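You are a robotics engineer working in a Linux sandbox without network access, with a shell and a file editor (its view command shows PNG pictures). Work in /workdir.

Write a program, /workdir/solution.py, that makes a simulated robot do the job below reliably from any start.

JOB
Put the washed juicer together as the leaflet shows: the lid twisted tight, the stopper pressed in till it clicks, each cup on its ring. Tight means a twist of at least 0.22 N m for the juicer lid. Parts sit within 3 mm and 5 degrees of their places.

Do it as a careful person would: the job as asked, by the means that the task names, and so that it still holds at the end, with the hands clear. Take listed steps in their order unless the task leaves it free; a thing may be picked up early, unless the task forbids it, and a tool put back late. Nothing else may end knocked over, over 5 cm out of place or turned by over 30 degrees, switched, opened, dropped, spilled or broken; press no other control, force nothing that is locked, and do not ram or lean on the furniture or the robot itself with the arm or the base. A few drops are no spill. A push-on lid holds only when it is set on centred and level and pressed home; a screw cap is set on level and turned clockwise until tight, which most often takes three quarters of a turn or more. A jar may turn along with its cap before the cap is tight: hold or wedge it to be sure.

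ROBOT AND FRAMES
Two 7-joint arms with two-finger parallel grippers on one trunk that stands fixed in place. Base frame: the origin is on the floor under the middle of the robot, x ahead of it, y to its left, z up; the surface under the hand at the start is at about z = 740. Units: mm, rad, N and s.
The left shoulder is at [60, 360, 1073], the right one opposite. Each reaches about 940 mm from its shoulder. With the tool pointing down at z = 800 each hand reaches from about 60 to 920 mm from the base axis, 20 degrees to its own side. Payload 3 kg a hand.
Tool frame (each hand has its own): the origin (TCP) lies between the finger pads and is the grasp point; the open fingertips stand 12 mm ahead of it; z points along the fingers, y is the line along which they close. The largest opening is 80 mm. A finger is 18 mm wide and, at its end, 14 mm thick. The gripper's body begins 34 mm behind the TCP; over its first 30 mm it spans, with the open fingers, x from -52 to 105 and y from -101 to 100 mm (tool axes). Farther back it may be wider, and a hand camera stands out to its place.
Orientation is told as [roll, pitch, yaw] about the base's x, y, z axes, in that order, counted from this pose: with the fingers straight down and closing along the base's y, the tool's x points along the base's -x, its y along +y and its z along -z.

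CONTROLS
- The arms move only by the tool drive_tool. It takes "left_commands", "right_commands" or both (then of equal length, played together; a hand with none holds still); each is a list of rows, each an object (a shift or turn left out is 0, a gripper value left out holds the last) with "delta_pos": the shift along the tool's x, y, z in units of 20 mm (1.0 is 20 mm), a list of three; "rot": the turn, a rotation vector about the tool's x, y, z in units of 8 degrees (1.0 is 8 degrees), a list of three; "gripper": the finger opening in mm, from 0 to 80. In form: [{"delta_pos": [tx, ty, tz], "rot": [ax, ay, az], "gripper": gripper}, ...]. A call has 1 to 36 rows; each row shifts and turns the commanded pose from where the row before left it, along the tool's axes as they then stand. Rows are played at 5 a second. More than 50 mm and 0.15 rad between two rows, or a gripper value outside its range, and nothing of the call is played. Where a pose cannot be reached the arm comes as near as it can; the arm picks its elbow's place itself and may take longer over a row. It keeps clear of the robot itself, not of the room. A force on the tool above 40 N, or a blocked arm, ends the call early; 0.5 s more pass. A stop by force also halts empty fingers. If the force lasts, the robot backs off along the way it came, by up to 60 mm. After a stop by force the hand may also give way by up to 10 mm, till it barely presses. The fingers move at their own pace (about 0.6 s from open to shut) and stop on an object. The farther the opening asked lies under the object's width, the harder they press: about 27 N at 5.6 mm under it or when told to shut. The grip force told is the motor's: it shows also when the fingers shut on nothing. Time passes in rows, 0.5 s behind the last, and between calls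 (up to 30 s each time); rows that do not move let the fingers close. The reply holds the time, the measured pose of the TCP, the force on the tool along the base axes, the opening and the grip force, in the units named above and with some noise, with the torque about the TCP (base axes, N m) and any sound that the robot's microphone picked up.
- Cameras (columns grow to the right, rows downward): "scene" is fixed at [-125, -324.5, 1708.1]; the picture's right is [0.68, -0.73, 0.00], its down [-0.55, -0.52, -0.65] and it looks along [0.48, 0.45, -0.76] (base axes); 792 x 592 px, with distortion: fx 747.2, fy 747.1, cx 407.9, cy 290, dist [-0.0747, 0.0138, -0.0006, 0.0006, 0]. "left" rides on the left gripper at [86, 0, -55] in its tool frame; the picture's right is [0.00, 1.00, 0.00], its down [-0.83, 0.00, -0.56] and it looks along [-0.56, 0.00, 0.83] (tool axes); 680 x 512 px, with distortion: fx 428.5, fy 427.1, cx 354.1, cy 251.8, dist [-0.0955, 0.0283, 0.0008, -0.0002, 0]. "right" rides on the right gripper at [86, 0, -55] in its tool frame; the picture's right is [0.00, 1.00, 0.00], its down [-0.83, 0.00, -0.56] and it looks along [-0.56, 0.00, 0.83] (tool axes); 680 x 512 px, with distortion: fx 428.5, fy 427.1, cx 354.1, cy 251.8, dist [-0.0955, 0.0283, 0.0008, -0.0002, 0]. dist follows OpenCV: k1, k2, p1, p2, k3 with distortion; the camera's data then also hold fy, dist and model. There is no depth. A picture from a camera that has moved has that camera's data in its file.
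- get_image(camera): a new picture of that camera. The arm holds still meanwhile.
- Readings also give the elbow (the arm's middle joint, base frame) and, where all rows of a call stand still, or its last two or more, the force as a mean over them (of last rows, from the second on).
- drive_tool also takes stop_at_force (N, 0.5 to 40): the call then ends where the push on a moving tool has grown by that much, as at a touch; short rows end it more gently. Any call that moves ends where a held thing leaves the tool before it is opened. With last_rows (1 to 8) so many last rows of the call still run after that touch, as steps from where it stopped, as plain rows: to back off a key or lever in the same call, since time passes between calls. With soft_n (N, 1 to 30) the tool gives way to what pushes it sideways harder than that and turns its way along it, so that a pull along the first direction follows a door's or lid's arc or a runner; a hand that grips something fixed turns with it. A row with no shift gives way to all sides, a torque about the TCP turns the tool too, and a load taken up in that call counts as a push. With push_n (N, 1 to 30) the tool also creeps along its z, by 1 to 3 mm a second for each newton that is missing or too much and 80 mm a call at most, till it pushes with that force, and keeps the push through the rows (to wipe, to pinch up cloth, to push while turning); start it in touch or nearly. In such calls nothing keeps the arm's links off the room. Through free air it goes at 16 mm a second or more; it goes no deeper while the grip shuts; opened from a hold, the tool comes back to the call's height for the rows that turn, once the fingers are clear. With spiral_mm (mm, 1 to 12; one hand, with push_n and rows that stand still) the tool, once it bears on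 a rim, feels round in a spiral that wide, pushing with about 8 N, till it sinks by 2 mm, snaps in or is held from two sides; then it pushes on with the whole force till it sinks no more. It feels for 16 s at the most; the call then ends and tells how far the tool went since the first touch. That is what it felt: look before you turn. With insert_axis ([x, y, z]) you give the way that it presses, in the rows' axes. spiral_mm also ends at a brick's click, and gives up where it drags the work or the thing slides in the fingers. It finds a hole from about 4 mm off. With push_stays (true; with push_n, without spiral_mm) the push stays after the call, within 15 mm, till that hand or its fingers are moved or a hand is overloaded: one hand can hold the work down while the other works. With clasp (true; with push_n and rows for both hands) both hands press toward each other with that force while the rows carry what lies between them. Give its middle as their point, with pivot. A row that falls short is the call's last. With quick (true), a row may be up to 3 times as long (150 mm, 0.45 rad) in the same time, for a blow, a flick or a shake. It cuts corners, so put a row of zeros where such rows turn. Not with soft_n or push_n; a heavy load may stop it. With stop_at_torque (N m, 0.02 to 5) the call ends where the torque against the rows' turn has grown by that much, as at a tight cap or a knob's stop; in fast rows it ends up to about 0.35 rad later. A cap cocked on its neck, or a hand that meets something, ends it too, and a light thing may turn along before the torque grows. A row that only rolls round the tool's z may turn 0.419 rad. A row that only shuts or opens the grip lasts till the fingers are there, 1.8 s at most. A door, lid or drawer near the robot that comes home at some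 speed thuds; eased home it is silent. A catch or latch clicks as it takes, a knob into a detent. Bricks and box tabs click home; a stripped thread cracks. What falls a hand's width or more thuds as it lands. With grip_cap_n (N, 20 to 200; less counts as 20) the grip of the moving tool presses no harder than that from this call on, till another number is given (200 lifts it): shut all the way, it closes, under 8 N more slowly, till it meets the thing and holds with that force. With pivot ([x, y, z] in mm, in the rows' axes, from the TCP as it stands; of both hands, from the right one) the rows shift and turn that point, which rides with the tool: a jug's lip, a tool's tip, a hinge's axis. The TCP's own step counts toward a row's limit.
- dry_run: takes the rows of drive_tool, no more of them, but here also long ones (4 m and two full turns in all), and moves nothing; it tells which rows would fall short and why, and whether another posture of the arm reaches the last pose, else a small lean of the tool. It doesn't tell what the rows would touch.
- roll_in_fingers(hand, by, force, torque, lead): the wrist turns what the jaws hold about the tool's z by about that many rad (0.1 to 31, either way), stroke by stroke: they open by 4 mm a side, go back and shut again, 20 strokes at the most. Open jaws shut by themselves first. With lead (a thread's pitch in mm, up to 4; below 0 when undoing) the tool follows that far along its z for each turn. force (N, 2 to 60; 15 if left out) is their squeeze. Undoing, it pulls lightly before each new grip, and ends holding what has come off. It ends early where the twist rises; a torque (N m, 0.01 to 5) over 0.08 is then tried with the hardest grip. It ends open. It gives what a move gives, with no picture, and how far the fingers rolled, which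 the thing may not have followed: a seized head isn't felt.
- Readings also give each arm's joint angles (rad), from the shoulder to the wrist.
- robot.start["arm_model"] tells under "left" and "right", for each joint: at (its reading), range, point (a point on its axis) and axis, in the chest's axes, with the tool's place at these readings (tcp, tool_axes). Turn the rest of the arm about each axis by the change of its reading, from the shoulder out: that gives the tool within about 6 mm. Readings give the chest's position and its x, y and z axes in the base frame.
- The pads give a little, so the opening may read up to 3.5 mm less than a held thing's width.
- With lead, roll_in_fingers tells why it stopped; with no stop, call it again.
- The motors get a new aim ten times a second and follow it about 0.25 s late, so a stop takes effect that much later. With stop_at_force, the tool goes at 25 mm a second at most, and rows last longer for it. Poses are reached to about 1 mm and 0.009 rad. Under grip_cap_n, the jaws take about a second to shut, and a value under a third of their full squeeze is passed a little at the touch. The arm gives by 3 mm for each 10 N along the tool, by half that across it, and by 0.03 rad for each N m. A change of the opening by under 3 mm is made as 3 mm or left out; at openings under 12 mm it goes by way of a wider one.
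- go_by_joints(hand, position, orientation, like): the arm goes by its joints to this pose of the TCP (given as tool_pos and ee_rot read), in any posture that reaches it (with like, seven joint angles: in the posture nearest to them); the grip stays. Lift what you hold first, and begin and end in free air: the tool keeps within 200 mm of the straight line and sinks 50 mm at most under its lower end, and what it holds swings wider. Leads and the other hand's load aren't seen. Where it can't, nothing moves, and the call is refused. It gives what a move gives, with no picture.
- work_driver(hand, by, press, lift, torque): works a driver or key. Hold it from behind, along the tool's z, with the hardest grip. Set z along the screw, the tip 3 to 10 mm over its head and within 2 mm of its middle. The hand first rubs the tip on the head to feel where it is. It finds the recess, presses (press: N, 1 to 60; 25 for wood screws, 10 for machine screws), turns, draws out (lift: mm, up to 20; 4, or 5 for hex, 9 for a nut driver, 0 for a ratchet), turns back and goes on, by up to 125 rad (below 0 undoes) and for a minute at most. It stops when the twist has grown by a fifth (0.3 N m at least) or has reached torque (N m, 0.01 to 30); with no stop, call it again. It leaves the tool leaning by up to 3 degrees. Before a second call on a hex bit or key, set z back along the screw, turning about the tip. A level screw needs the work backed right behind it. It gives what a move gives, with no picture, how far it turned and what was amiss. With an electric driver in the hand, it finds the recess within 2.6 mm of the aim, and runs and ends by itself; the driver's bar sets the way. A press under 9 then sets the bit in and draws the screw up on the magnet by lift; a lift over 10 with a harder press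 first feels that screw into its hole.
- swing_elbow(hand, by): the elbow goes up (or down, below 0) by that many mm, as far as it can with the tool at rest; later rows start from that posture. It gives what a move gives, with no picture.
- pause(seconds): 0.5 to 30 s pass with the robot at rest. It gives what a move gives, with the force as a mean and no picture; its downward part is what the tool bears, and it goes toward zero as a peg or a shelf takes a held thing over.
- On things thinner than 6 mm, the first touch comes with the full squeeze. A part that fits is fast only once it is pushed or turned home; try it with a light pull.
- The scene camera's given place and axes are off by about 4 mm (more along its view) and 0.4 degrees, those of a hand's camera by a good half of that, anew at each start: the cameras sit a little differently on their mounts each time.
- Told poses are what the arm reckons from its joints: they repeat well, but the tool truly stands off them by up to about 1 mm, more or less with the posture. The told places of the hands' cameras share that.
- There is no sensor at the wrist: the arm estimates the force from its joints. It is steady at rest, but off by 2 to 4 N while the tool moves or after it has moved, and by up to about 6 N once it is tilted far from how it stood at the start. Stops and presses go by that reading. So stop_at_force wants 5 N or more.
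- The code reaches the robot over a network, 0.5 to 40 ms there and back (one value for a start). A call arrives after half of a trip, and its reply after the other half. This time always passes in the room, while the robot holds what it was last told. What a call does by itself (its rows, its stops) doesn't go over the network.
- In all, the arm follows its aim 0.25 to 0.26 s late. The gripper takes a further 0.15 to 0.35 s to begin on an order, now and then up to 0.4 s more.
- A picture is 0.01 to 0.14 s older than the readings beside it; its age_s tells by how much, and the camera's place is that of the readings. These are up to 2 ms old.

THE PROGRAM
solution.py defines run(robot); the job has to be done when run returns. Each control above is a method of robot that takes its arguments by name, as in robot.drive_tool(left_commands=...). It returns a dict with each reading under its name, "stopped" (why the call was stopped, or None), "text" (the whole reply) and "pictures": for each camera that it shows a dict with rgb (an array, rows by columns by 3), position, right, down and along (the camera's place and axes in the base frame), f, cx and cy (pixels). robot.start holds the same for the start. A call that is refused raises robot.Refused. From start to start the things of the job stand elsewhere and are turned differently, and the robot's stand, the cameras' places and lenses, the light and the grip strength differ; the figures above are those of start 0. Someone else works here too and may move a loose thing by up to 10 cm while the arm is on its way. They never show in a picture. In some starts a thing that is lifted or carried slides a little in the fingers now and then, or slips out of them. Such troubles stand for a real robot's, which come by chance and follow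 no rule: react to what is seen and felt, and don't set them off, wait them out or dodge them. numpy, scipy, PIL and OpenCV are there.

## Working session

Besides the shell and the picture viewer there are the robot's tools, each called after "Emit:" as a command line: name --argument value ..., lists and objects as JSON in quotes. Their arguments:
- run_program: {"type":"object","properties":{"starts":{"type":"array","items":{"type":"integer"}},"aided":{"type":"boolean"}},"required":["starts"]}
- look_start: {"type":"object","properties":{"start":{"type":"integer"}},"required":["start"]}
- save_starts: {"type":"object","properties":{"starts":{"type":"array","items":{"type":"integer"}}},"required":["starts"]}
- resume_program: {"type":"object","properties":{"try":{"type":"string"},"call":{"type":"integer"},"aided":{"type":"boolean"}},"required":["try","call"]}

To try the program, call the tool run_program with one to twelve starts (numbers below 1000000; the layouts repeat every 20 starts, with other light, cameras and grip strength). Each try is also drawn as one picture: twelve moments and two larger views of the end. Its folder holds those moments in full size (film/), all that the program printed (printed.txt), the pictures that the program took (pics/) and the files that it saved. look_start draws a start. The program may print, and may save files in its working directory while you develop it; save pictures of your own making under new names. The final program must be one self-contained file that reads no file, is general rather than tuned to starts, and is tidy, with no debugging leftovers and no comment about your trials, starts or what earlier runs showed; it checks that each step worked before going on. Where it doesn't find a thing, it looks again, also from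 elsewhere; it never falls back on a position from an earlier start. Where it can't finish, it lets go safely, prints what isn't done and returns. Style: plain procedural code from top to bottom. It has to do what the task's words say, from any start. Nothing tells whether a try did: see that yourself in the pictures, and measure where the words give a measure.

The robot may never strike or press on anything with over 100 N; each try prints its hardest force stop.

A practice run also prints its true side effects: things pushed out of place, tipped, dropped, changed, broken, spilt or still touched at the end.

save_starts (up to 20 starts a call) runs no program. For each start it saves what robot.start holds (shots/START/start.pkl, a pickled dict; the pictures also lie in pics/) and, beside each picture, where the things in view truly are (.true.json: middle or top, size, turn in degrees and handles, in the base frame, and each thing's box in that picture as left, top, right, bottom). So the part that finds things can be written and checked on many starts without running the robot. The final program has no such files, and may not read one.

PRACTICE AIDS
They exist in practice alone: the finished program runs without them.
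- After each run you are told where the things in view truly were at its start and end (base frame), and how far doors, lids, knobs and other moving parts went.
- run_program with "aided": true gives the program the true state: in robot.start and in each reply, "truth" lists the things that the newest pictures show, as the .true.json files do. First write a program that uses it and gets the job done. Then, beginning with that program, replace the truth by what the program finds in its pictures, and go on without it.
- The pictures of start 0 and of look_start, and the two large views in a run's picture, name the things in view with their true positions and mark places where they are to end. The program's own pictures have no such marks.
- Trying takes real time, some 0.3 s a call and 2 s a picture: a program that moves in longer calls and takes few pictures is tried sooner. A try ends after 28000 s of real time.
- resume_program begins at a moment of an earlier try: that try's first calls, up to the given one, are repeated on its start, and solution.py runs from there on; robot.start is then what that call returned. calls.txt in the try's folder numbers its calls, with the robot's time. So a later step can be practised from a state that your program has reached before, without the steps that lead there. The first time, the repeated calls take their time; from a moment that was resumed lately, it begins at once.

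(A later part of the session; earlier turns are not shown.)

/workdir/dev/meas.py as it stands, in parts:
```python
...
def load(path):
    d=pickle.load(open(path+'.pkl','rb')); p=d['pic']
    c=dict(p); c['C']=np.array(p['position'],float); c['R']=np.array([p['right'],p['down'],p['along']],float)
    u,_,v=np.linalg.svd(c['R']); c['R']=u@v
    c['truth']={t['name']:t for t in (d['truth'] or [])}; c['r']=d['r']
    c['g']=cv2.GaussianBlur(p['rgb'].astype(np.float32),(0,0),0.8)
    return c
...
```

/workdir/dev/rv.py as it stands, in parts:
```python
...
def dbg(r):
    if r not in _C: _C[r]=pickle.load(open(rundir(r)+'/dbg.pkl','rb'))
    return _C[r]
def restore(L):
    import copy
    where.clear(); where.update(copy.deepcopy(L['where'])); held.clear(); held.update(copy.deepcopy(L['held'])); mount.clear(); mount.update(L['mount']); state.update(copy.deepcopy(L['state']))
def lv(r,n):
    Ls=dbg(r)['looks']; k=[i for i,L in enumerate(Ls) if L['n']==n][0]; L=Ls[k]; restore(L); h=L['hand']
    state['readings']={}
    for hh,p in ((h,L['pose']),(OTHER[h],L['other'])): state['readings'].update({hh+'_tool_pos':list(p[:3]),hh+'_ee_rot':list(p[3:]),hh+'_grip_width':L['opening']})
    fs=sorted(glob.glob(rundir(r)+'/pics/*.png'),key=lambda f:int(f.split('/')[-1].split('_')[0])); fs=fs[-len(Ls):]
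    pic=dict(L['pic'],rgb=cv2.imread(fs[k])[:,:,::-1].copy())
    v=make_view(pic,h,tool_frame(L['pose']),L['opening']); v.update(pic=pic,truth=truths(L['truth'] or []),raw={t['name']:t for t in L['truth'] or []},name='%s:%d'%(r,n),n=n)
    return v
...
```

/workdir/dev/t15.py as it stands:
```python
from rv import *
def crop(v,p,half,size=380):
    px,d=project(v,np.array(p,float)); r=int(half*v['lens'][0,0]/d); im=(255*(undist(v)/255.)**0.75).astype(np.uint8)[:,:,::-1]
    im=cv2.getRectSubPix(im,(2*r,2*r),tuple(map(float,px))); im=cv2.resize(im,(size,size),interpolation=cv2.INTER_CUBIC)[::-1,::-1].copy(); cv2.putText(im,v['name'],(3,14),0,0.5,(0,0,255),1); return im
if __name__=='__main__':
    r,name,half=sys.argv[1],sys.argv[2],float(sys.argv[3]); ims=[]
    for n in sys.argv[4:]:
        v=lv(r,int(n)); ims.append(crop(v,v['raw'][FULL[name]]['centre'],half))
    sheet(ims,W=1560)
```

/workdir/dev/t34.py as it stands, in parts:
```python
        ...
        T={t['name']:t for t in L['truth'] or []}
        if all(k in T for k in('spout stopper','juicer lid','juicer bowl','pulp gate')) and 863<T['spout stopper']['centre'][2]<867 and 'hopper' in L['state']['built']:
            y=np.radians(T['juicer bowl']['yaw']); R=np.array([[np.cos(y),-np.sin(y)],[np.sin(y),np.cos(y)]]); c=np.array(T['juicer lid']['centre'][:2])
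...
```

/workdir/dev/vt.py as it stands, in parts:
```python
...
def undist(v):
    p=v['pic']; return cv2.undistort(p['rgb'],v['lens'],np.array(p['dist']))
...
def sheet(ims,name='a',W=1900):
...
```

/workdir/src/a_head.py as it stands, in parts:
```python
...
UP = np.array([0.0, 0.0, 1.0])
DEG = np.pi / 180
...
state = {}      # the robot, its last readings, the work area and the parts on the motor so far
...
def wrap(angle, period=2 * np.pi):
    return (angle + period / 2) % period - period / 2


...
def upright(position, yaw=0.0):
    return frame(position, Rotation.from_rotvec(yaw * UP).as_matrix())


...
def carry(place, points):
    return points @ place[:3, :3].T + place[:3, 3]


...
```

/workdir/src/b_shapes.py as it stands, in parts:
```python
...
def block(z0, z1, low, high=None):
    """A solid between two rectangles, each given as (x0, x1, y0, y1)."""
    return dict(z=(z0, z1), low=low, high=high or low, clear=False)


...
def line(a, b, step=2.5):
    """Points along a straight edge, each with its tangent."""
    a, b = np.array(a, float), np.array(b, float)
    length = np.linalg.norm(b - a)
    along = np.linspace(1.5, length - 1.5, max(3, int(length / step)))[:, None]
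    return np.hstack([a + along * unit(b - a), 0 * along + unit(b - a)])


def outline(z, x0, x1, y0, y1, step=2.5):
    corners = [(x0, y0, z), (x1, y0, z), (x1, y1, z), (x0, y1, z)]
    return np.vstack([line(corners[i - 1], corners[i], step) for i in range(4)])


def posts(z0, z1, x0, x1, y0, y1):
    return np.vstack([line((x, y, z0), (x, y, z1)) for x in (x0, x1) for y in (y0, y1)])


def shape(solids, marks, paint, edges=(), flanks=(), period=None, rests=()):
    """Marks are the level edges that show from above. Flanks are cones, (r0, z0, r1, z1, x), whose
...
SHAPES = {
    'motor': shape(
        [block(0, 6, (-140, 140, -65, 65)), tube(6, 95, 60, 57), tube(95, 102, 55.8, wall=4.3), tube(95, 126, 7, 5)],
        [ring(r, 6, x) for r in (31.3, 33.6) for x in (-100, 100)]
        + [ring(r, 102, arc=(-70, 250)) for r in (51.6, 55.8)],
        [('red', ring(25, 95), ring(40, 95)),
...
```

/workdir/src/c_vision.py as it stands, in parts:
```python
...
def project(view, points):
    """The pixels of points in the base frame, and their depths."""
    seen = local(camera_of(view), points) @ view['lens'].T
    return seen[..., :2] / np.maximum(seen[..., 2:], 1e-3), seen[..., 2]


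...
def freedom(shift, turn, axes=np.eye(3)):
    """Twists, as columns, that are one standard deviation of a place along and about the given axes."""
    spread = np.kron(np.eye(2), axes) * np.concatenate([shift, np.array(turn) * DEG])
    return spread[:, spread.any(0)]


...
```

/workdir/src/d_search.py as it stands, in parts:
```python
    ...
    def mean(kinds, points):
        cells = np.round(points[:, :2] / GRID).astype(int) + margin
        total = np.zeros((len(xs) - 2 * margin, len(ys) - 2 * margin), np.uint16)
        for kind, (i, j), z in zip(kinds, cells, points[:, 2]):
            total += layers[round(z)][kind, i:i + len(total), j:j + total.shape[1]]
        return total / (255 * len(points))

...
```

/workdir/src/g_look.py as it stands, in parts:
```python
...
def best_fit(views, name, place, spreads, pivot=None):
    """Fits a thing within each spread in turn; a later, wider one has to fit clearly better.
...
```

View /workdir/pics/a.png

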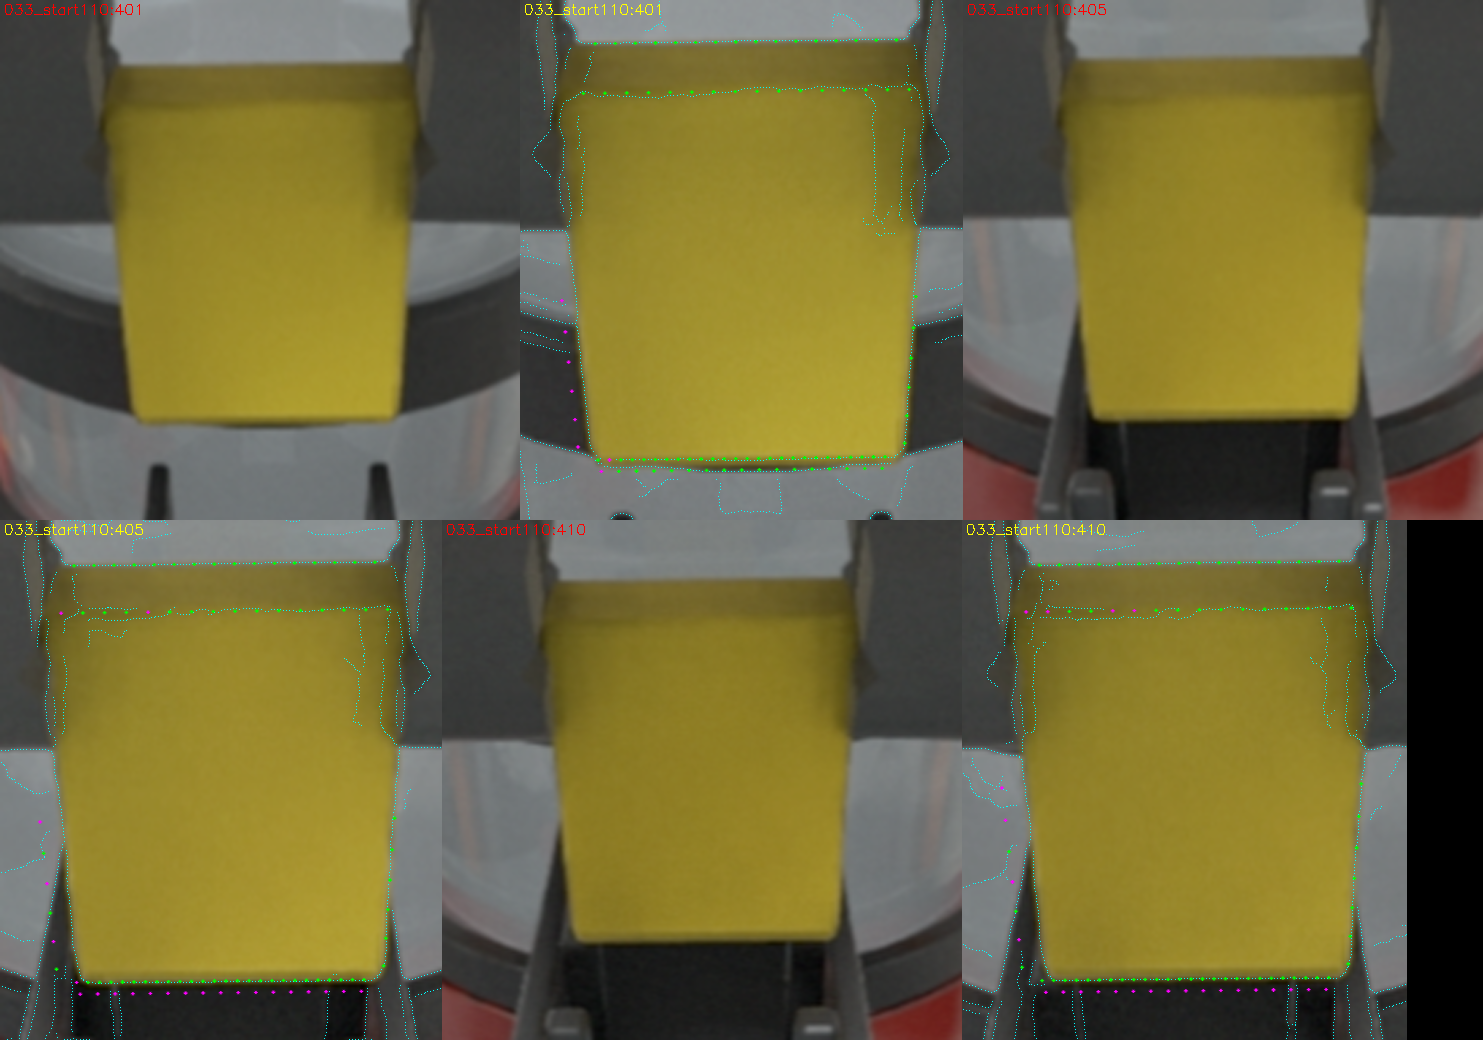

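```bash
cd /workdir/dev && grep -A12 '"pulp gate"' ../shots/0/pics/*left*.true.json | head -30; python - <<'E'
import json,glob
for f in glob.glob('/workdir/shots/0/pics/*.true.json'):
    d=json.load(open(f))
    for t in (d if isinstance(d,list) else d.get('things',d.values())):
        if isinstance(t,dict) and t.get('name') in('pulp gate','spout stopper'): print(t)
E
cat > t37.py <<'E'
"""profiles across the edges of the held gate, from the true pose"""
from rv import *
import matplotlib; matplotlib.use('Agg'); import matplotlib.pyplot as plt
runs=sys.argv[1:]; fig,ax=plt.subplots(2,3,figsize=(18,10)); ax=ax.ravel(); res=[]
for r in runs:
    Ls=dbg(r)['looks']; k=0
    for L in Ls:
        h=L['hand']
        if h not in L['held'] or L['held'][h][0]!='gate' or np.linalg.norm((L['pose'][:2]-L['where']['motor'][:2,3]))>130: continue
        k+=1
        if k>3: break
        v=lv(r,L['n']); t=v['raw'].get('pulp gate')
        if not t or t['tilt']>1: continue
        yaw=L['pose'][5]+wrap(t['yaw']*DEG-L['pose'][5],np.pi)
        P=upright(np.array(t['centre'])-16*UP,yaw)
        im=undist(v).astype(np.float32); yel=(im[...,0]+im[...,1])/2-im[...,2]; lum=im.mean(2)
        s=np.linspace(-4,4,161); u=np.linspace(-1,1,15); out=[]
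        fam={'top far z':lambda s,u:np.stack([5+0*s+0*u,9*u+0*s,32+s+0*u],-1),'top near z':lambda s,u:np.stack([-5+0*s+0*u,9*u+0*s,32+s+0*u],-1),'bottom z':lambda s,u:np.stack([-5+0*s+0*u,9*u+0*s,2+s+0*u],-1),
             'left y':lambda s,u:np.stack([-5+0*s+0*u,13+s+0*u,9+4*u+0*s],-1),'right y':lambda s,u:np.stack([-5+0*s+0*u,-13-s+0*u,9+4*u+0*s],-1)}
        for i,(nm,f) in enumerate(fam.items()):
            px=project(v,carry(P,f(s[:,None],u[None])))[0]
            pr=map_coordinates(yel,[px[...,1],px[...,0]],order=1).mean(1); ax[i].plot(s,pr); ax[i].set_title(nm); ax[i].grid(True)
            g=abs(np.gradient(cv2.GaussianBlur(pr[:,None],(0,0),3)[:,0])); out.append(s[g.argmax()])
        res.append(out); print(r,L['n'],np.round(out,2))
print(np.median(res,0),np.mean(res,0),np.std(res,0)); plt.savefig('/workdir/pics/a.png',dpi=80)
E
export OMP_NUM_THREADS=1 OPENBLAS_NUM_THREADS=1; python t37.py 033_start105 033_start106 033_start107 033_start110 033_start112 031_start61 031_start66 031_start72
```

```text
{"time_s": 0.0, "things": [{"name": "juicer motor", "centre": [520.0, 150.0, 803.0], "size": [280.0, 130.0, 126.0], "yaw": -90.0, "tilt": 0, "foot_top_z": [740.0, 866.0], "box": [-7, -13, 211, 190]}, {"name": "juicer bowl", "centre": [694.0, 478.0, 765.0], "size": [194.0, 106.0, 50.0], "yaw": -77.0, "tilt": 0, "foot_top_z": [740.0, 790.0], "box": [317, 201, 513, 317]}, {"name": "shaft seal", "centre": [557.0, 485.0, 746.0], "size": [35.0, 35.0, 12.0], "yaw": 69.0, "tilt": 0, "foot_top_z": [740.0, 752.0], "box": [409, 95, 453, 140]}, {"name": "sweeper cage", "centre": [352.0, 377.0, 767.0], "size": [92.0, 92.0, 55.0], "yaw": 120.0, "tilt": 0, "foot_top_z": [740.0, 795.0]}, {"name": "juice strainer", "centre": [473.0, 375.0, 772.0], "size": [78.0, 78.0, 64.0], "yaw":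 1.0, "tilt": 0, "foot_top_z": [740.0, 804.0], "box": [223, -25, 348, 80]}, {"name": "juicer auger", "centre": [301.0, 121.0, 777.0], "size": [58.0, 58.0, 74.0], "yaw": 107.0, "tilt": 0, "foot_top_z": [740.0, 814.0]}, {"name": "feed hopper", "centre": [742.0, -275.0, 762.0], "size": [88.0, 88.0, 45.0], "yaw": 156.0, "tilt": 0, "foot_top_z": [740.0, 785.0]}, {"name": "food pusher", "centre": [378.0, -80.0, 784.0], "size": [50.0, 50.0, 88.0], "yaw": -86.0, "tilt": 0, "foot_top_z": [740.0, 828.0]}, {"name": "pulp gate", "centre": [559.0, 338.0, 756.0], "size": [10.0, 27.0, 32.0], "yaw": -96.0, "tilt": 0, "foot_top_z": [740.0, 772.0], "box": [248, 104, 268, 146]}, {"name": "juice cup", "centre": [608.0, 638.0, 778.0], "size": [59.0, 59.0, 76.0], "yaw": -71.0, "tilt": 0, "foot_top_z": [740.0, 816.0], "box": [556, 144, 662, 240]}, {"name": "pulp cup", "centre": [446.0, -225.0, 778.0], "size": [59.0, 59.0, 76.0], "yaw": 95.0, "tilt": 0, "foot_top_z": [740.0, 816.0]}, {"name": "juicer lid", "centre": [516.0, -89.0, 787.0], "size": [107.0, 107.0, 95.0], "yaw": 98.0, "tilt": 0, "foot_top_z": [740.0, 835.0]}, {"name": "spout stopper", "centre": [348.0, -168.0, 752.0], "size": [22.0, 22.0, 24.0], "yaw": -92.0, "tilt": 0, "foot_top_z": [740.0, 764.0]}, {"name": "juicer leaflet", "centre": [787.0, 120.0, 873.0], "size": [420.0, 193.0, 265.0], "yaw": -95.0, "tilt": 0, "foot_top_z": [740.0, 1005.0], "box": [-7, 238, 283, 529]}, {"name": "stopper block", "centre": [385.0, 150.0, 749.0], "size": [40.0, 40.0, 18.0], "yaw": -90.0, "tilt": 0, "foot_top_z": [740.0, 758.0]}]}
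{'name': 'pulp gate', 'centre': [559.0, 338.0, 756.0], 'size': [10.0, 27.0, 32.0], 'yaw': -96.0, 'tilt': 0, 'foot_top_z': [740.0, 772.0], 'box': [387, 220, 402, 241]}
{'name': 'spout stopper', 'centre': [348.0, -168.0, 752.0], 'size': [22.0, 22.0, 24.0], 'yaw': -92.0, 'tilt': 0, 'foot_top_z': [740.0, 764.0], 'box': [547, 478, 564, 496]}
{'name': 'pulp gate', 'centre': [559.0, 338.0, 756.0], 'size': [10.0, 27.0, 32.0], 'yaw': -96.0, 'tilt': 0, 'foot_top_z': [740.0, 772.0]}
{'name': 'spout stopper', 'centre': [348.0, -168.0, 752.0], 'size': [22.0, 22.0, 24.0], 'yaw': -92.0, 'tilt': 0, 'foot_top_z': [740.0, 764.0]}
{'name': 'pulp gate', 'centre': [559.0, 338.0, 756.0], 'size': [10.0, 27.0, 32.0], 'yaw': -96.0, 'tilt': 0, 'foot_top_z': [740.0, 772.0], 'box': [248, 104, 268, 146]}
{'name': 'spout stopper', 'centre': [348.0, -168.0, 752.0], 'size': [22.0, 22.0, 24.0], 'yaw': -92.0, 'tilt': 0, 'foot_top_z': [740.0, 764.0]}Traceback (most recent call last):
  File "/workdir/dev/t37.py", line 3, in <module>
    import matplotlib; matplotlib.use('Agg'); import matplotlib.pyplot as plt
    ^^^^^^^^^^^^^^^^^
ModuleNotFoundError: No module named 'matplotlib'
```

```bash
cd /workdir/dev && cat > t37.py <<'E'
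"""profiles across the edges of the held gate, from the true pose"""
from rv import *
runs=sys.argv[1:]; res=[]; ims=[np.full((400,500,3),255,np.uint8) for _ in range(5)]
for r in runs:
    Ls=dbg(r)['looks']; k=0
    for L in Ls:
        h=L['hand']
        if h not in L['held'] or L['held'][h][0]!='gate' or np.linalg.norm((L['pose'][:2]-L['where']['motor'][:2,3]))>130: continue
        k+=1
        if k>3: break
        v=lv(r,L['n']); t=v['raw'].get('pulp gate')
        if not t or t['tilt']>1: continue
        yaw=L['pose'][5]+wrap(t['yaw']*DEG-L['pose'][5],np.pi)
        P=upright(np.array(t['centre'])-16*UP,yaw)
        im=undist(v).astype(np.float32); yel=(im[...,0]+im[...,1])/2-im[...,2]; lum=im.mean(2)
        s=np.linspace(-4,4,161); u=np.linspace(-1,1,15); out=[]
        fam={'top far z':lambda s,u:np.stack([5+0*s+0*u,9*u+0*s,32+s+0*u],-1),'top near z':lambda s,u:np.stack([-5+0*s+0*u,9*u+0*s,32+s+0*u],-1),'bottom z':lambda s,u:np.stack([-5+0*s+0*u,9*u+0*s,2+s+0*u],-1),
             'left y':lambda s,u:np.stack([-5+0*s+0*u,13+s+0*u,9+4*u+0*s],-1),'right y':lambda s,u:np.stack([-5+0*s+0*u,-13-s+0*u,9+4*u+0*s],-1)}
        col=tuple(int(c) for c in np.random.randint(0,200,3))
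        for i,(nm,f) in enumerate(fam.items()):
            px=project(v,carry(P,f(s[:,None],u[None])))[0]
            pr=map_coordinates(yel,[px[...,1],px[...,0]],order=1).mean(1)
            g=abs(np.gradient(cv2.GaussianBlur(pr[:,None],(0,0),3)[:,0])); out.append(s[g.argmax()])
            cv2.polylines(ims[i],[np.stack([250+60*(s-out[-1]),380-3.5*pr],1).astype(np.int32)],False,col); cv2.putText(ims[i],nm,(5,15),0,.5,(0,0,0))
            for x in range(10,500,60): cv2.line(ims[i],(x,385),(x,400),(0,0,0))
        res.append(out); print(r,L['n'],np.round(out,2),'width %.2f height %.2f'%(26+out[3]+out[4],30+out[1]-out[2]),'thick',round(out[0]-out[1],2))
print(np.median(res,0),np.mean(res,0),np.std(res,0)); sheet(ims,W=1500)
E
export OMP_NUM_THREADS=1 OPENBLAS_NUM_THREADS=1; python t37.py 033_start105 033_start106 033_start107 033_start110 033_start112 031_start61 031_start66 031_start72
```

```text
033_start105 450 [ 0.45  3.7  -0.35 -0.05 -0.55] width 25.40 height 34.05 thick -3.25
033_start105 454 [ 0.25  3.35 -0.65 -0.3  -0.25] width 25.45 height 34.00 thick -3.1
033_start106 366 [-0.4   2.95 -1.3  -0.4  -0.15] width 25.45 height 34.25 thick -3.35
033_start106 372 [-0.05  3.25 -1.05  0.15 -0.55] width 25.60 height 34.30 thick -3.3
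033_start107 377 [ 0.2   3.2  -0.4   0.05 -0.8 ] width 25.25 height 33.60 thick -3.0
033_start107 381 [ 0.35  3.45 -0.45 -0.6  -0.05] width 25.35 height 33.90 thick -3.1
033_start110 401 [-0.1   3.2  -0.75 -0.65  0.2 ] width 25.55 height 33.95 thick -3.3
033_start110 405 [ 0.45  3.65 -0.2  -0.25 -0.4 ] width 25.35 height 33.85 thick -3.2
033_start110 410 [ 0.25  3.35 -0.25 -0.5  -0.25] width 25.25 height 33.60 thick -3.1
033_start112 459 [ 0.45  3.65 -0.45 -1.2   0.55] width 25.35 height 34.10 thick -3.2
033_start112 463 [ 0.2   3.4  -0.7  -0.45 -0.1 ] width 25.45 height 34.10 thick -3.2
033_start112 468 [-0.3   2.9  -1.25 -0.55  0.  ] width 25.45 height 34.15 thick -3.2
031_start61 419 [-0.1   2.9  -0.55  0.05 -0.55] width 25.50 height 33.45 thick -3.0
031_start61 422 [-0.25  2.8  -1.05 -0.5  -0.05] width 25.45 height 33.85 thick -3.05
031_start61 427 [ 0.    3.   -0.75  0.15 -0.8 ] width 25.35 height 33.75 thick -3.0
031_start66 398 [ 0.9   3.8   0.4  -1.1   0.25] width 25.15 height 33.40 thick -2.9
031_start66 402 [ 0.35  3.6  -0.1  -1.35  0.45] width 25.10 height 33.70 thick -3.25
031_start66 408 [ 0.7   3.75  0.   -0.9   0.2 ] width 25.30 height 33.75 thick -3.05
031_start72 461 [-0.6   2.7  -1.2  -0.6   0.05] width 25.45 height 33.90 thick -3.3
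031_start72 465 [-0.35  2.95 -1.05 -0.15 -0.55] width 25.30 height 34.00 thick -3.3
[ 0.2    3.3   -0.6   -0.475 -0.125] [ 0.12    3.2775 -0.605  -0.4575 -0.1675] [0.3799342  0.33633131 0.44606614 0.42610885 0.38087892]
```

View /workdir/pics/a.png

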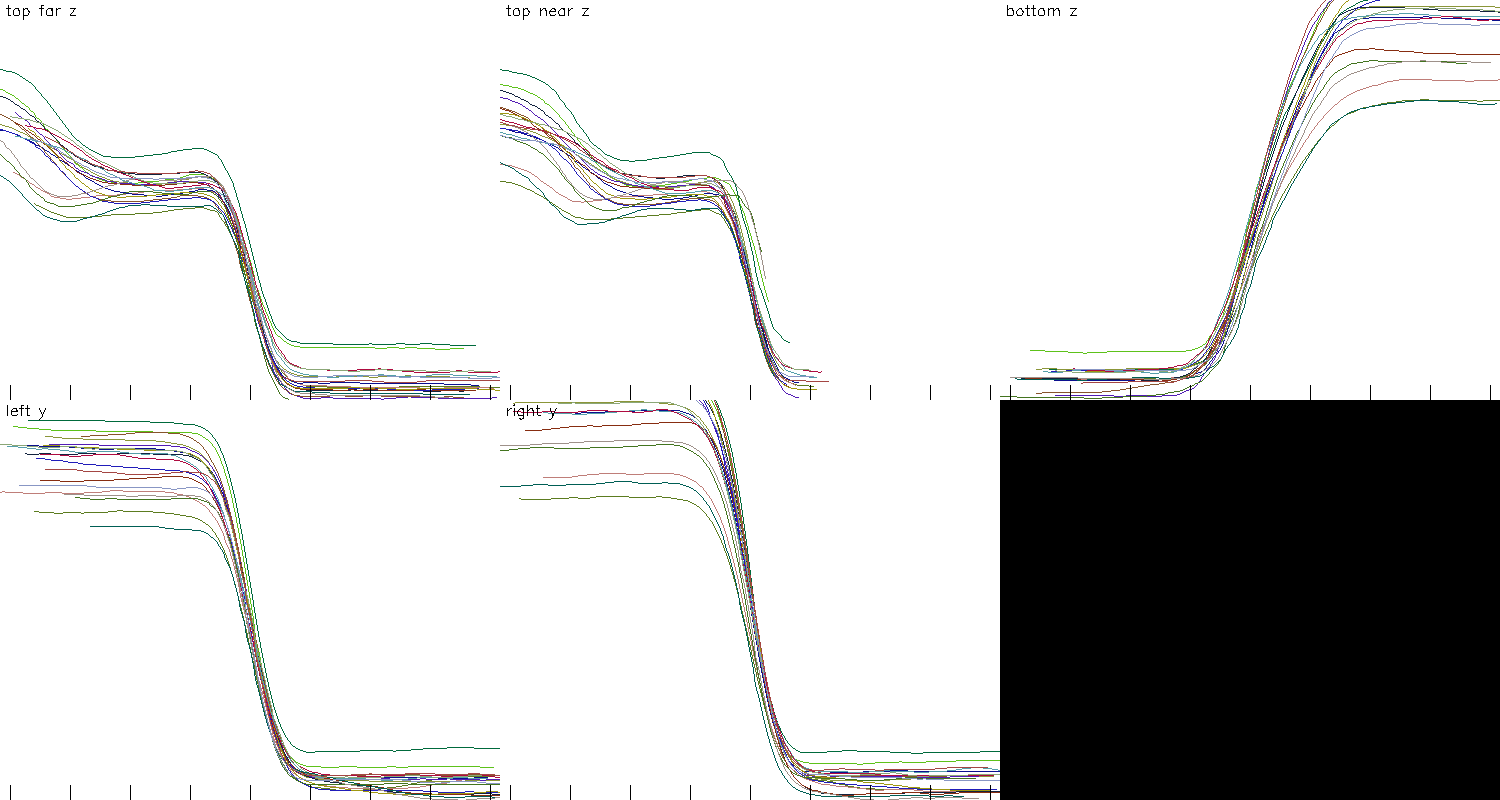

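```bash
cd /workdir/dev && cat > t38.py <<'E'
"""width of the gate over its height"""
from rv import *
from t15 import crop
runs=sys.argv[1:]; res=[]; ims=[]
for r in runs:
    Ls=dbg(r)['looks']; k=0
    for L in Ls:
        h=L['hand']
        if 'gate' not in L['where'] or np.linalg.norm((L['pose'][:3]-L['where']['gate'][:3,3]))>60 or L['where']['gate'][2,3]>750: continue
        v=lv(r,L['n']); t=v['raw'].get('pulp gate')
        if not t or t['tilt']>1: continue
        yaw=L['pose'][5]+wrap(t['yaw']*DEG-L['pose'][5],np.pi)
        P=upright(np.array(t['centre'])-16*UP,yaw); ims.append(crop(v,t['centre'],22,500))
        im=undist(v).astype(np.float32); yel=(im[...,0]+im[...,1])/2-im[...,2]
        s=np.linspace(-3,3,121); u=np.linspace(-1,1,7); out=[]
        for z in (3,5,8,12,16,20,24,28,31):
            w=26
            for sd in (1,-1):
                S,U=s[:,None]+0*u,u+0*s[:,None]
                px=project(v,carry(P,np.stack([-5+0*S,sd*(13+S),z+U*.7],-1)))[0]
                pr=map_coordinates(yel,[px[...,1],px[...,0]],order=1).mean(1)
                g=-np.gradient(cv2.GaussianBlur(pr[:,None],(0,0),3)[:,0]); w+=s[g.argmax()]
            out.append(w)
        res.append(out); print(r,L['n'],np.round(out,2))
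print(np.median(res,0)); sheet(ims[:6],W=1500)
E
export OMP_NUM_THREADS=1 OPENBLAS_NUM_THREADS=1; python t38.py 033_start105 033_start106 033_start107 033_start110 033_start112 031_start66 031_start72
```

```text
033_start105 67 [27.7  27.55 24.1  22.25 22.6  23.2  23.6  24.25 22.1 ]
033_start105 440 [25.7  26.   26.15 26.05 26.15 26.1  26.15 26.15 26.15]
033_start106 64 [25.8  25.9  26.   26.1  26.1  26.1  26.05 26.15 26.1 ]
033_start106 350 [26.3  26.5  26.25 26.4  26.5  26.4  26.35 26.4  26.4 ]
033_start107 342 [25.55 25.6  25.75 25.85 25.85 25.95 25.9  26.   25.95]
033_start107 368 [26.3  26.3  26.4  26.3  26.35 26.3  26.35 26.4  26.3 ]
033_start110 74 [25.3  25.9  26.2  26.05 26.3  26.45 26.35 26.5  26.25]
033_start110 393 [26.2  26.3  26.35 26.3  26.4  26.35 26.35 26.35 26.3 ]
033_start110 477 [26.25 26.3  26.25 26.3  26.35 26.35 26.3  26.3  26.2 ]
033_start112 450 [26.2  26.15 26.15 25.95 26.15 26.1  26.1  26.15 25.95]
031_start66 106 [26.4  25.5  25.7  25.95 25.75 25.8  25.8  25.85 25.85]
031_start66 388 [25.6  26.05 26.05 25.9  26.1  26.15 26.15 26.05 26.1 ]
031_start72 452 [25.9  26.1  26.   26.   25.95 25.95 26.   26.   25.9 ]
[26.2  26.1  26.15 26.05 26.15 26.1  26.15 26.15 26.1 ]
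```

View /workdir/pics/a.png

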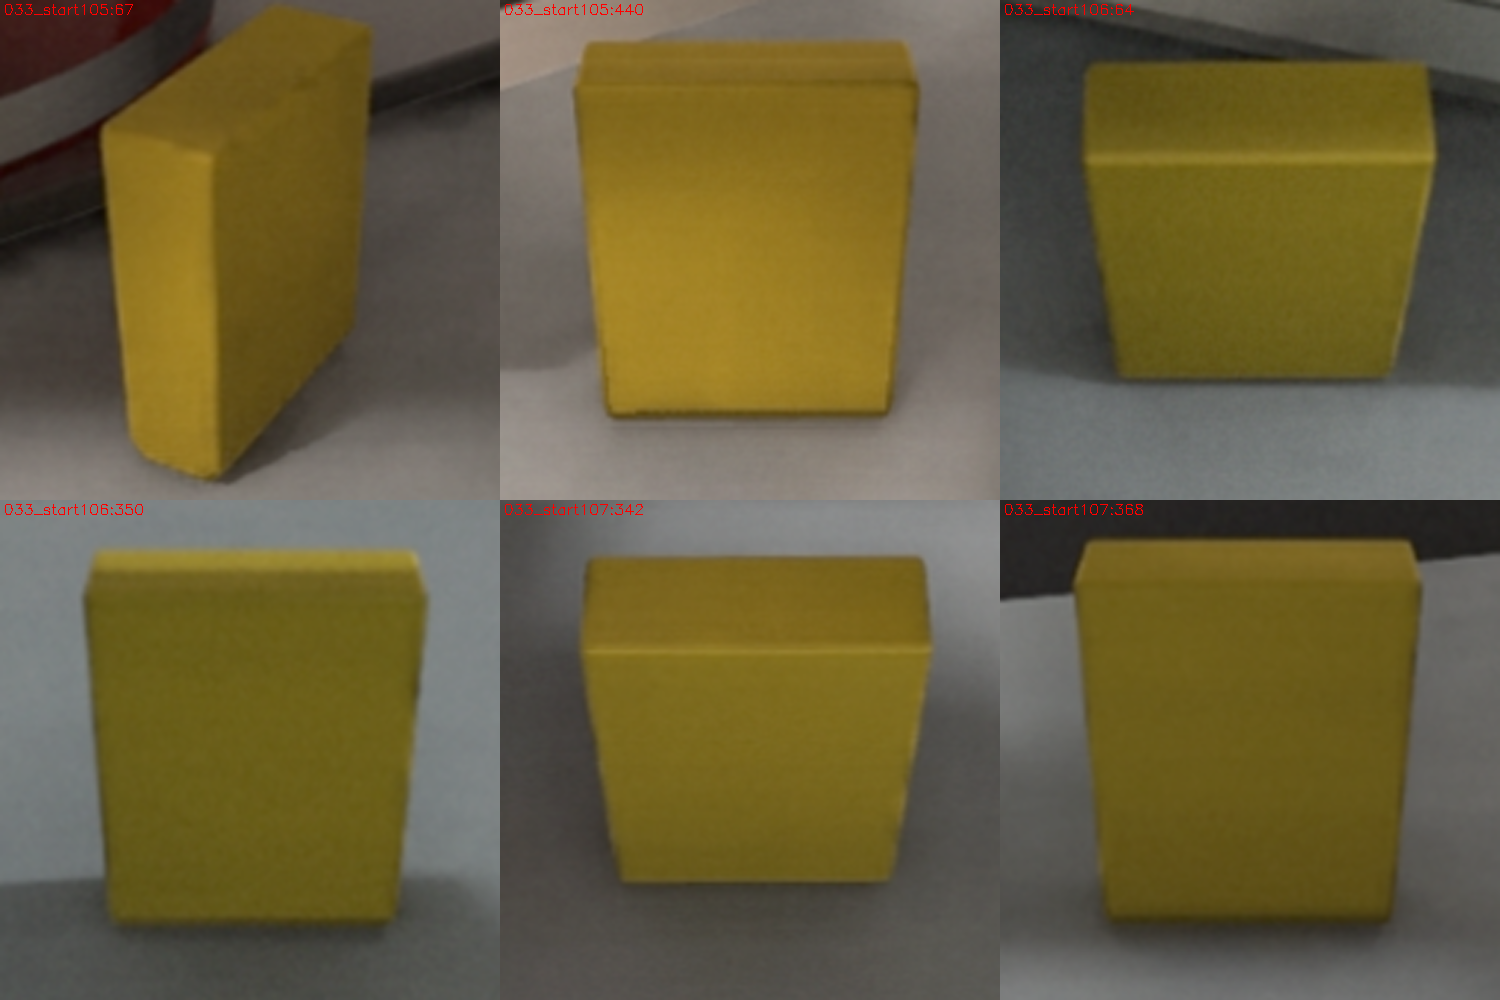

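```bash
cd /workdir/dev && ls ../runs | tr '\n' ' '; cat > t39.py <<'E'
"""variants of the in-hand gate fit"""
from rv import *
import vt, copy
def gate_shape(w,sh,step):
    return shape([block(0, 2.2, (-3.5, 3.5, -13.3, 13.3), (-5, 5, -13.3, 13.3)), block(2.2, 32, (-5, 5, -13.3, 13.3))],
        [outline(31.9, -4.95, 4.95, -w, w, 1.5)], [('yellow', outline(32, -2, 2, -10.5, 10.5))],
        [outline(0.3, -3.55, 3.55, -w, w, 1.5), posts(2, 31, -4.95, 4.95, -w, w),
         *[line((x, -w, sh), (x, w, sh), step) for x in (-4.95, 4.95)]], period=np.pi, rests=[(0, 90), (90, 0)])
V={'old':(SHAPES['gate'],1.2,.8),'tight':(SHAPES['gate'],.4,.4),'w12.9':(gate_shape(12.9,2.0,1.5),1.2,.8),'both':(gate_shape(12.9,2.0,1.5),.4,.4),'w12.7':(gate_shape(12.7,2.0,1.5),1.2,.8),'none':(SHAPES['gate'],.01,.01)}
R={k:[] for k in V}
for r in sys.argv[1:]:
    Ls=[L for L in dbg(r)['looks'] if L['hand'] in L['held'] and L['held'][L['hand']][0]=='gate' and np.linalg.norm((L['pose'][:2]-L['where']['motor'][:2,3]))<130][:3]
    if not Ls: continue
    vs=[lv(r,L['n']) for L in Ls]; h=Ls[0]['hand']; txt=''
    for k,(sh,al,z) in V.items():
        SHAPES['gate']=sh; inside=Ls[0]['held'][h][1]; out=[]
        for L,v in zip(Ls,vs):
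            restore(L); state['readings'].update({h+'_tool_pos':list(L['pose'][:3]),h+'_ee_rot':list(L['pose'][3:])})
            axes=upright([0,0,0],L['pose'][5])[:3,:3]
            q,p=best_fit([v],'gate',v['tool']@inside,[freedom([al,.8,z],[.7,.7,3],axes),freedom([4,1.5,5],[4,8,8],axes)],v['tool'][:3,3])
            inside=np.linalg.inv(v['tool'])@p
            if 'pulp gate' in v['raw']: out.append((carry(p,16*UP)-v['raw']['pulp gate']['centre'])@axes)
        R[k].append(out[min(1,len(out)-1)]); txt+=' | %s %s q%.2f'%(k,' '.join('%.1f'%o[0] for o in out),q)
    print(r,txt,flush=True)
for k in R: print(k,np.mean(R[k],0).round(2),np.std(R[k],0).round(2))
E
export OMP_NUM_THREADS=1 OPENBLAS_NUM_THREADS=1; python t39.py $(ls ../runs | grep -E '^0(2[0-9]|3[0-9])_' | while read r; do [ -f ../runs/$r/dbg.pkl ] && echo $r; done) 2>&1 | tail -40
```

```text
002_start3 003_start0 004_start0 005_start0 006_start0 007_start0 008_start0 009_start20 009_start21 009_start22 009_start23 010_start24 010_start25 010_start26 010_start27 010_start28 010_start29 010_start30 010_start31 011_start32 011_start33 011_start34 011_start35 011_start36 011_start37 011_start38 011_start39 012_start0 013_start0 014_start0 015_start0 016_start20 016_start28 017_start21 017_start23 017_start28 018_start28 019_start28 020_start40 020_start42 020_start44 020_start45 020_start52 020_start57 021_start44 022_start57 023_start44 024_start57 025_start57 026_start57 028_start61 028_start63 028_start66 028_start67 028_start69 028_start70 028_start71 028_start85 029_start60 030_start60 031_start61 031_start63 031_start66 031_start67 031_start72 031_start85 032_start67 033_start103 033_start105 033_start106 033_start107 033_start110 033_start112 020_start40  | old 0.5 0.1 -0.9 q0.53 | tight 0.8 0.4 -1.0 q0.55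 | w12.9 0.9 0.5 -0.3 q0.57 | both 0.9 0.5 0.0 q0.56 | w12.7 0.5 0.1 -0.6 q0.63 | none 1.1 0.9 -1.2 q0.54
020_start42  | old -1.1 -1.7 q0.62 | tight -1.2 -1.1 q0.61 | w12.9 -0.5 0.3 q0.70 | both -0.9 -0.0 q0.69 | w12.7 -0.7 0.0 q0.74 | none -0.1 0.8 q0.58
020_start44  | old 0.8 -0.9 -1.7 q0.63 | tight 1.0 0.9 0.4 q0.56 | w12.9 1.5 0.9 0.5 q0.69 | both 1.3 1.0 0.5 q0.69 | w12.7 1.2 0.9 0.4 q0.73 | none 1.5 1.6 1.1 q0.59
020_start45  | old -8.5 -5.6 -5.2 q0.50 | tight -9.4 -3.6 1.4 q0.57 | w12.9 -8.0 -3.1 -3.2 q0.50 | both -9.6 -9.5 -8.2 q0.54 | w12.7 -7.9 -2.9 -3.2 q0.52 | none -4.3 -4.1 -4.4 q0.58
028_start66  | old -0.1 0.2 0.2 q0.64 | tight 0.0 0.1 0.1 q0.61 | w12.9 0.2 -0.3 0.3 q0.68 | both 0.1 0.1 0.2 q0.68 | w12.7 -0.1 -0.1 0.4 q0.72 | none -2.6 -2.5 -2.5 q0.61
028_start67  | old -1.6 -0.7 q0.78 | tight -1.3 -0.6 q0.78 | w12.9 -0.9 -0.0 q0.80 | both -1.0 -0.2 q0.79 | w12.7 -1.0 -0.2 q0.82 | none -1.0 -0.2 q0.70
028_start69  | old -1.0 -1.8 q0.58 | tight -1.3 -1.4 q0.57 | w12.9 -0.4 -1.6 q0.69 | both 0.8 -2.5 q0.73 | w12.7 -0.5 -1.3 q0.68 | none -0.2 -1.3 q0.65
028_start70  | old 1.3 0.6 -0.3 q0.68 | tight 1.6 1.0 0.6 q0.65 | w12.9 1.7 1.2 0.1 q0.73 | both 1.8 1.3 0.9 q0.70 | w12.7 1.5 1.1 0.3 q0.73 | none 1.3 0.9 0.8 q0.63
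028_start71  | old -0.8 -0.7 q0.74 | tight -0.7 -0.7 q0.74 | w12.9 -0.1 -0.0 q0.78 | both -0.3 -0.4 q0.77 | w12.7 -0.3 -0.2 q0.81 | none -0.6 -0.6 q0.73
031_start61  | old -0.8 -1.0 -0.4 q0.48 | tight -0.6 -0.9 -0.5 q0.49 | w12.9 -0.2 -0.9 -0.4 q0.57 | both -0.4 -0.9 -0.7 q0.56 | w12.7 -0.4 -0.9 -0.5 q0.60 | none -2.6 -3.0 -2.6 q0.47
031_start66  | old -1.9 -2.3 -3.0 q0.66 | tight -2.3 -2.3 -3.0 q0.66 | w12.9 0.3 0.1 -0.5 q0.73 | both 0.3 0.5 -0.3 q0.74 | w12.7 0.1 0.2 -0.5 q0.78 | none -2.5 -2.4 -3.0 q0.66
031_start67  | old -0.5 -0.6 q0.60 | tight -0.5 -0.7 q0.57 | w12.9 0.1 -0.0 q0.66 | both -0.3 -0.5 q0.65 | w12.7 -0.1 -0.3 q0.68 | none -0.2 -0.4 q0.56
031_start72  | old -0.9 -0.6 q0.70 | tight -0.9 -0.6 q0.70 | w12.9 -0.4 -0.1 q0.72 | both -0.7 -0.3 q0.71 | w12.7 -0.6 -0.2 q0.73 | none -0.6 -0.2 q0.60
033_start105  | old -0.5 -1.0 q0.72 | tight -0.5 -1.0 q0.71 | w12.9 0.1 -0.5 q0.73 | both -0.2 -0.8 q0.72 | w12.7 -0.1 -0.7 q0.76 | none -0.3 -0.8 q0.72
033_start106  | old -3.6 -3.8 -4.3 q0.63 | tight -2.9 -3.1 -3.8 q0.63 | w12.9 -3.1 -1.8 -2.0 q0.69 | both -2.6 -2.1 -2.6 q0.67 | w12.7 -1.9 -1.4 -2.0 q0.71 | none -3.6 -3.4 -3.9 q0.63
033_start107  | old 0.3 -0.5 q0.71 | tight 0.4 -0.2 q0.70 | w12.9 0.6 -0.0 q0.73 | both 0.4 -0.0 q0.73 | w12.7 -0.0 -0.3 q0.73 | none -3.0 -1.0 q0.72
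033_start110  | old -1.4 -2.9 -2.9 q0.63 | tight -1.1 -0.5 -2.9 q0.64 | w12.9 -0.8 -0.9 -0.8 q0.64 | both -0.8 -0.6 -0.5 q0.64 | w12.7 -1.0 -0.7 -0.6 q0.67 | none -1.5 -0.9 -2.9 q0.64
033_start112  | old -1.8 -1.6 -1.5 q0.66 | tight -1.1 -1.5 -1.4 q0.66 | w12.9 -0.7 -1.1 -1.1 q0.73 | both -1.0 -1.3 -1.3 q0.73 | w12.7 -0.8 -1.0 -1.0 q0.77 | none -3.7 -4.0 -4.0 q0.62
old [-1.37 -0.05  0.67] [1.48 0.67 0.46]
tight [-0.88 -0.19  0.48] [1.19 0.67 0.46]
w12.9 [-0.41  0.22  0.22] [1.   0.73 0.45]
both [-0.87  0.26  0.39] [2.29 0.67 0.43]
w12.7 [-0.44  0.14  0.23] [0.88 0.77 0.43]
none [-1.14  0.24  0.62] [1.69 0.85 0.61]
```

```bash
cd /workdir/dev && grep -l -E 'right_way_up|taper' *.py; python - <<'E'
import re
s=open('t39.py').read()
s=re.sub(r"^V=.*$","V={'w12.75 old':(gate_shape(12.75,2.2,1),1.2,.8),'w12.75 2.0 1':(gate_shape(12.75,2.0,1),1.2,.8),'w12.75 2.0 1.5':(gate_shape(12.75,2.0,1.5),1.2,.8),'w12.75 1.8':(gate_shape(12.75,1.8,1.5),1.2,.8)}",s,flags=re.M)
open('t39.py','w').write(s)
E
export OMP_NUM_THREADS=1 OPENBLAS_NUM_THREADS=1; python t39.py $(ls ../runs | grep -E '^0(2[0-9]|3[0-9])_' | while read r; do [ -f ../runs/$r/dbg.pkl ] && echo $r; done) 2>&1 | tail -40; grep -n "fit gate" ../runs/0[23]*/log.txt | grep -E "tilt (17|18)[0-9]" | cut -c1-170 | head -40
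```

```text
020_start40  | w12.75 old 0.4 -0.0 -0.7 q0.61 | w12.75 2.0 1 0.5 0.1 -0.7 q0.60 | w12.75 2.0 1.5 0.5 0.2 -0.6 q0.62 | w12.75 1.8 0.7 0.3 -0.5 q0.60
020_start42  | w12.75 old -0.9 -0.0 q0.66 | w12.75 2.0 1 -0.6 -0.1 q0.72 | w12.75 2.0 1.5 -0.6 0.1 q0.73 | w12.75 1.8 -0.5 0.2 q0.78
020_start44  | w12.75 old 1.0 0.6 -0.0 q0.65 | w12.75 2.0 1 1.3 0.6 0.0 q0.71 | w12.75 2.0 1.5 1.4 0.9 0.5 q0.72 | w12.75 1.8 1.6 1.0 0.5 q0.77
020_start45  | w12.75 old -8.6 -5.3 -4.7 q0.51 | w12.75 2.0 1 -7.9 -4.3 -3.8 q0.53 | w12.75 2.0 1.5 -7.8 -2.8 -3.1 q0.52 | w12.75 1.8 -7.4 -3.8 -3.2 q0.55
028_start66  | w12.75 old -0.1 -0.1 0.4 q0.68 | w12.75 2.0 1 -0.1 -0.3 0.3 q0.67 | w12.75 2.0 1.5 0.0 0.2 0.5 q0.72 | w12.75 1.8 -0.1 0.1 0.1 q0.71
028_start67  | w12.75 old -1.3 -0.4 q0.83 | w12.75 2.0 1 -1.0 -0.1 q0.84 | w12.75 2.0 1.5 -1.0 -0.1 q0.83 | w12.75 1.8 -0.6 0.1 q0.80
028_start69  | w12.75 old -0.6 -1.6 q0.63 | w12.75 2.0 1 -0.4 -1.8 q0.69 | w12.75 2.0 1.5 -0.4 -1.3 q0.68 | w12.75 1.8 -0.3 -1.4 q0.72
028_start70  | w12.75 old 1.4 0.9 -0.1 q0.72 | w12.75 2.0 1 1.6 1.2 0.4 q0.72 | w12.75 2.0 1.5 1.6 1.2 0.4 q0.73 | w12.75 1.8 1.7 1.4 0.6 q0.73
028_start71  | w12.75 old -0.5 -0.5 q0.81 | w12.75 2.0 1 -0.2 -0.1 q0.81 | w12.75 2.0 1.5 -0.2 -0.1 q0.80 | w12.75 1.8 -0.0 0.1 q0.79
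031_start61  | w12.75 old -0.6 -1.0 -0.5 q0.54 | w12.75 2.0 1 -0.4 -1.1 -1.1 q0.57 | w12.75 2.0 1.5 -0.4 -0.8 -0.5 q0.60 | w12.75 1.8 -0.2 -0.9 -0.6 q0.63
031_start66  | w12.75 old -1.6 -0.0 -0.6 q0.74 | w12.75 2.0 1 -0.0 0.1 -0.6 q0.76 | w12.75 2.0 1.5 0.2 0.3 -0.5 q0.75 | w12.75 1.8 -0.2 -0.2 -1.0 q0.77
031_start67  | w12.75 old -0.3 -0.4 q0.66 | w12.75 2.0 1 -0.0 -0.3 q0.68 | w12.75 2.0 1.5 -0.0 -0.2 q0.69 | w12.75 1.8 0.2 -0.1 q0.68
031_start72  | w12.75 old -0.8 -0.4 q0.73 | w12.75 2.0 1 -0.5 -0.2 q0.74 | w12.75 2.0 1.5 -0.5 -0.2 q0.73 | w12.75 1.8 -0.4 0.0 q0.72
033_start105  | w12.75 old -0.2 -0.8 q0.76 | w12.75 2.0 1 0.0 -0.5 q0.75 | w12.75 2.0 1.5 -0.0 -0.6 q0.75 | w12.75 1.8 0.2 -0.5 q0.73
033_start106  | w12.75 old -3.3 -3.4 -4.0 q0.66 | w12.75 2.0 1 -2.9 -2.6 -2.9 q0.69 | w12.75 2.0 1.5 -2.9 -1.5 -2.1 q0.69 | w12.75 1.8 -1.9 -1.6 -2.1 q0.75
033_start107  | w12.75 old 0.3 -0.4 q0.75 | w12.75 2.0 1 -0.0 -0.2 q0.72 | w12.75 2.0 1.5 0.3 -0.2 q0.75 | w12.75 1.8 0.2 -0.2 q0.71
033_start110  | w12.75 old -1.2 -0.9 -2.2 q0.62 | w12.75 2.0 1 -0.9 -1.2 -1.4 q0.65 | w12.75 2.0 1.5 -0.9 -0.7 -0.7 q0.66 | w12.75 1.8 -0.5 -0.8 -0.7 q0.72
033_start112  | w12.75 old -1.2 -1.3 -1.2 q0.73 | w12.75 2.0 1 -1.1 -1.1 -1.1 q0.75 | w12.75 2.0 1.5 -0.7 -1.0 -1.0 q0.76 | w12.75 1.8 -0.7 -0.9 -0.9 q0.76
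w12.75 old [-0.84  0.2   0.36] [1.41 0.71 0.35]
w12.75 2.0 1 [-0.66  0.17  0.3 ] [1.22 0.73 0.38]
w12.75 2.0 1.5 [-0.37  0.16  0.2 ] [0.89 0.78 0.44]
w12.75 1.8 [-0.4   0.18  0.22] [1.09 0.75 0.39]
../runs/025_start57/log.txt:264: 283  411.7    fit gate q 0.77 moved [0.4, 0.4, -0.1] yaw -0.8 tilt 0.3 ERR [0.7, 0.1, -1.0] yaw -0.0 truetilt 179 age 0
../runs/025_start57/log.txt:273: 291  421.7    fit gate q 0.76 moved [-0.1, 0.2, -0.2] yaw 0.5 tilt 0.0 ERR [-0.4, 0.4, -0.2] yaw -0.5 truetilt 180 age 0
../runs/026_start57/log.txt:428: 426  728.4    fit gate q 0.75 moved [0.5, 0.0, 1.0] yaw -0.1 tilt 179.4 ERR [0.8, 0.4, 1.1] yaw 0.0 truetilt 0 age 0
../runs/028_start61/log.txt:383: 289  401.5    fit gate q 0.82 moved [0.0, 0.0, -0.3] yaw -0.1 tilt 0.0 ERR [0.6, -0.3, -1.7] yaw 0.2 truetilt 180 age 0
../runs/028_start61/log.txt:384: 289  401.5    fit gate q 0.83 moved [-0.2, 0.2, 1.5] yaw -0.2 tilt 179.6 ERR [0.5, -0.1, 0.1] yaw 0.1 truetilt 180 age 0
../runs/028_start61/log.txt:392: 294  409.8    fit gate q 0.82 moved [0.1, 0.1, 0.5] yaw 0.3 tilt 179.9 ERR [0.4, -0.1, 0.6] yaw 0.4 truetilt 180 age 0
../runs/028_start61/log.txt:395: 297  414.0    fit gate q 0.79 moved [-0.2, -0.2, 0.7] yaw 0.1 tilt 179.0 ERR [0.4, -0.0, 1.3] yaw 0.5 truetilt 180 age 0
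../runs/028_start61/log.txt:431: 331  472.1    fit gate q 0.82 moved [0.0, 0.0, -0.1] yaw 0.0 tilt 0.0 ERR [-0.6, -0.1, -0.3] yaw 0.1 truetilt 179 age 22
../runs/028_start61/log.txt:432: 331  472.1    fit gate q 0.86 moved [0.3, 0.0, 1.1] yaw 0.2 tilt 179.9 ERR [-0.3, -0.1, 0.8] yaw 0.3 truetilt 179 age 22
../runs/028_start61/log.txt:440: 336  481.5    fit gate q 0.83 moved [0.5, -0.2, -0.1] yaw 0.0 tilt 179.6 ERR [0.1, -0.2, 0.8] yaw 0.3 truetilt 179 age 27
../runs/028_start61/log.txt:443: 339  485.8    fit gate q 0.82 moved [-0.3, 0.2, 0.0] yaw 0.1 tilt 179.4 ERR [0.0, -0.1, 0.8] yaw 0.4 truetilt 179 age 30
../runs/028_start69/log.txt:431: 335  511.4    fit gate q 0.67 moved [-0.5, -0.1, 2.0] yaw 0.3 tilt 179.3 ERR [0.0, -0.3, 2.1] yaw -0.2 truetilt 0 age 0
../runs/031_start61/log.txt:501: 402  502.7    fit gate q 0.70 moved [0.2, -0.1, 1.5] yaw -0.1 tilt 179.5 ERR [0.3, 0.1, 1.4] yaw 0.5 truetilt 0 age 0
```

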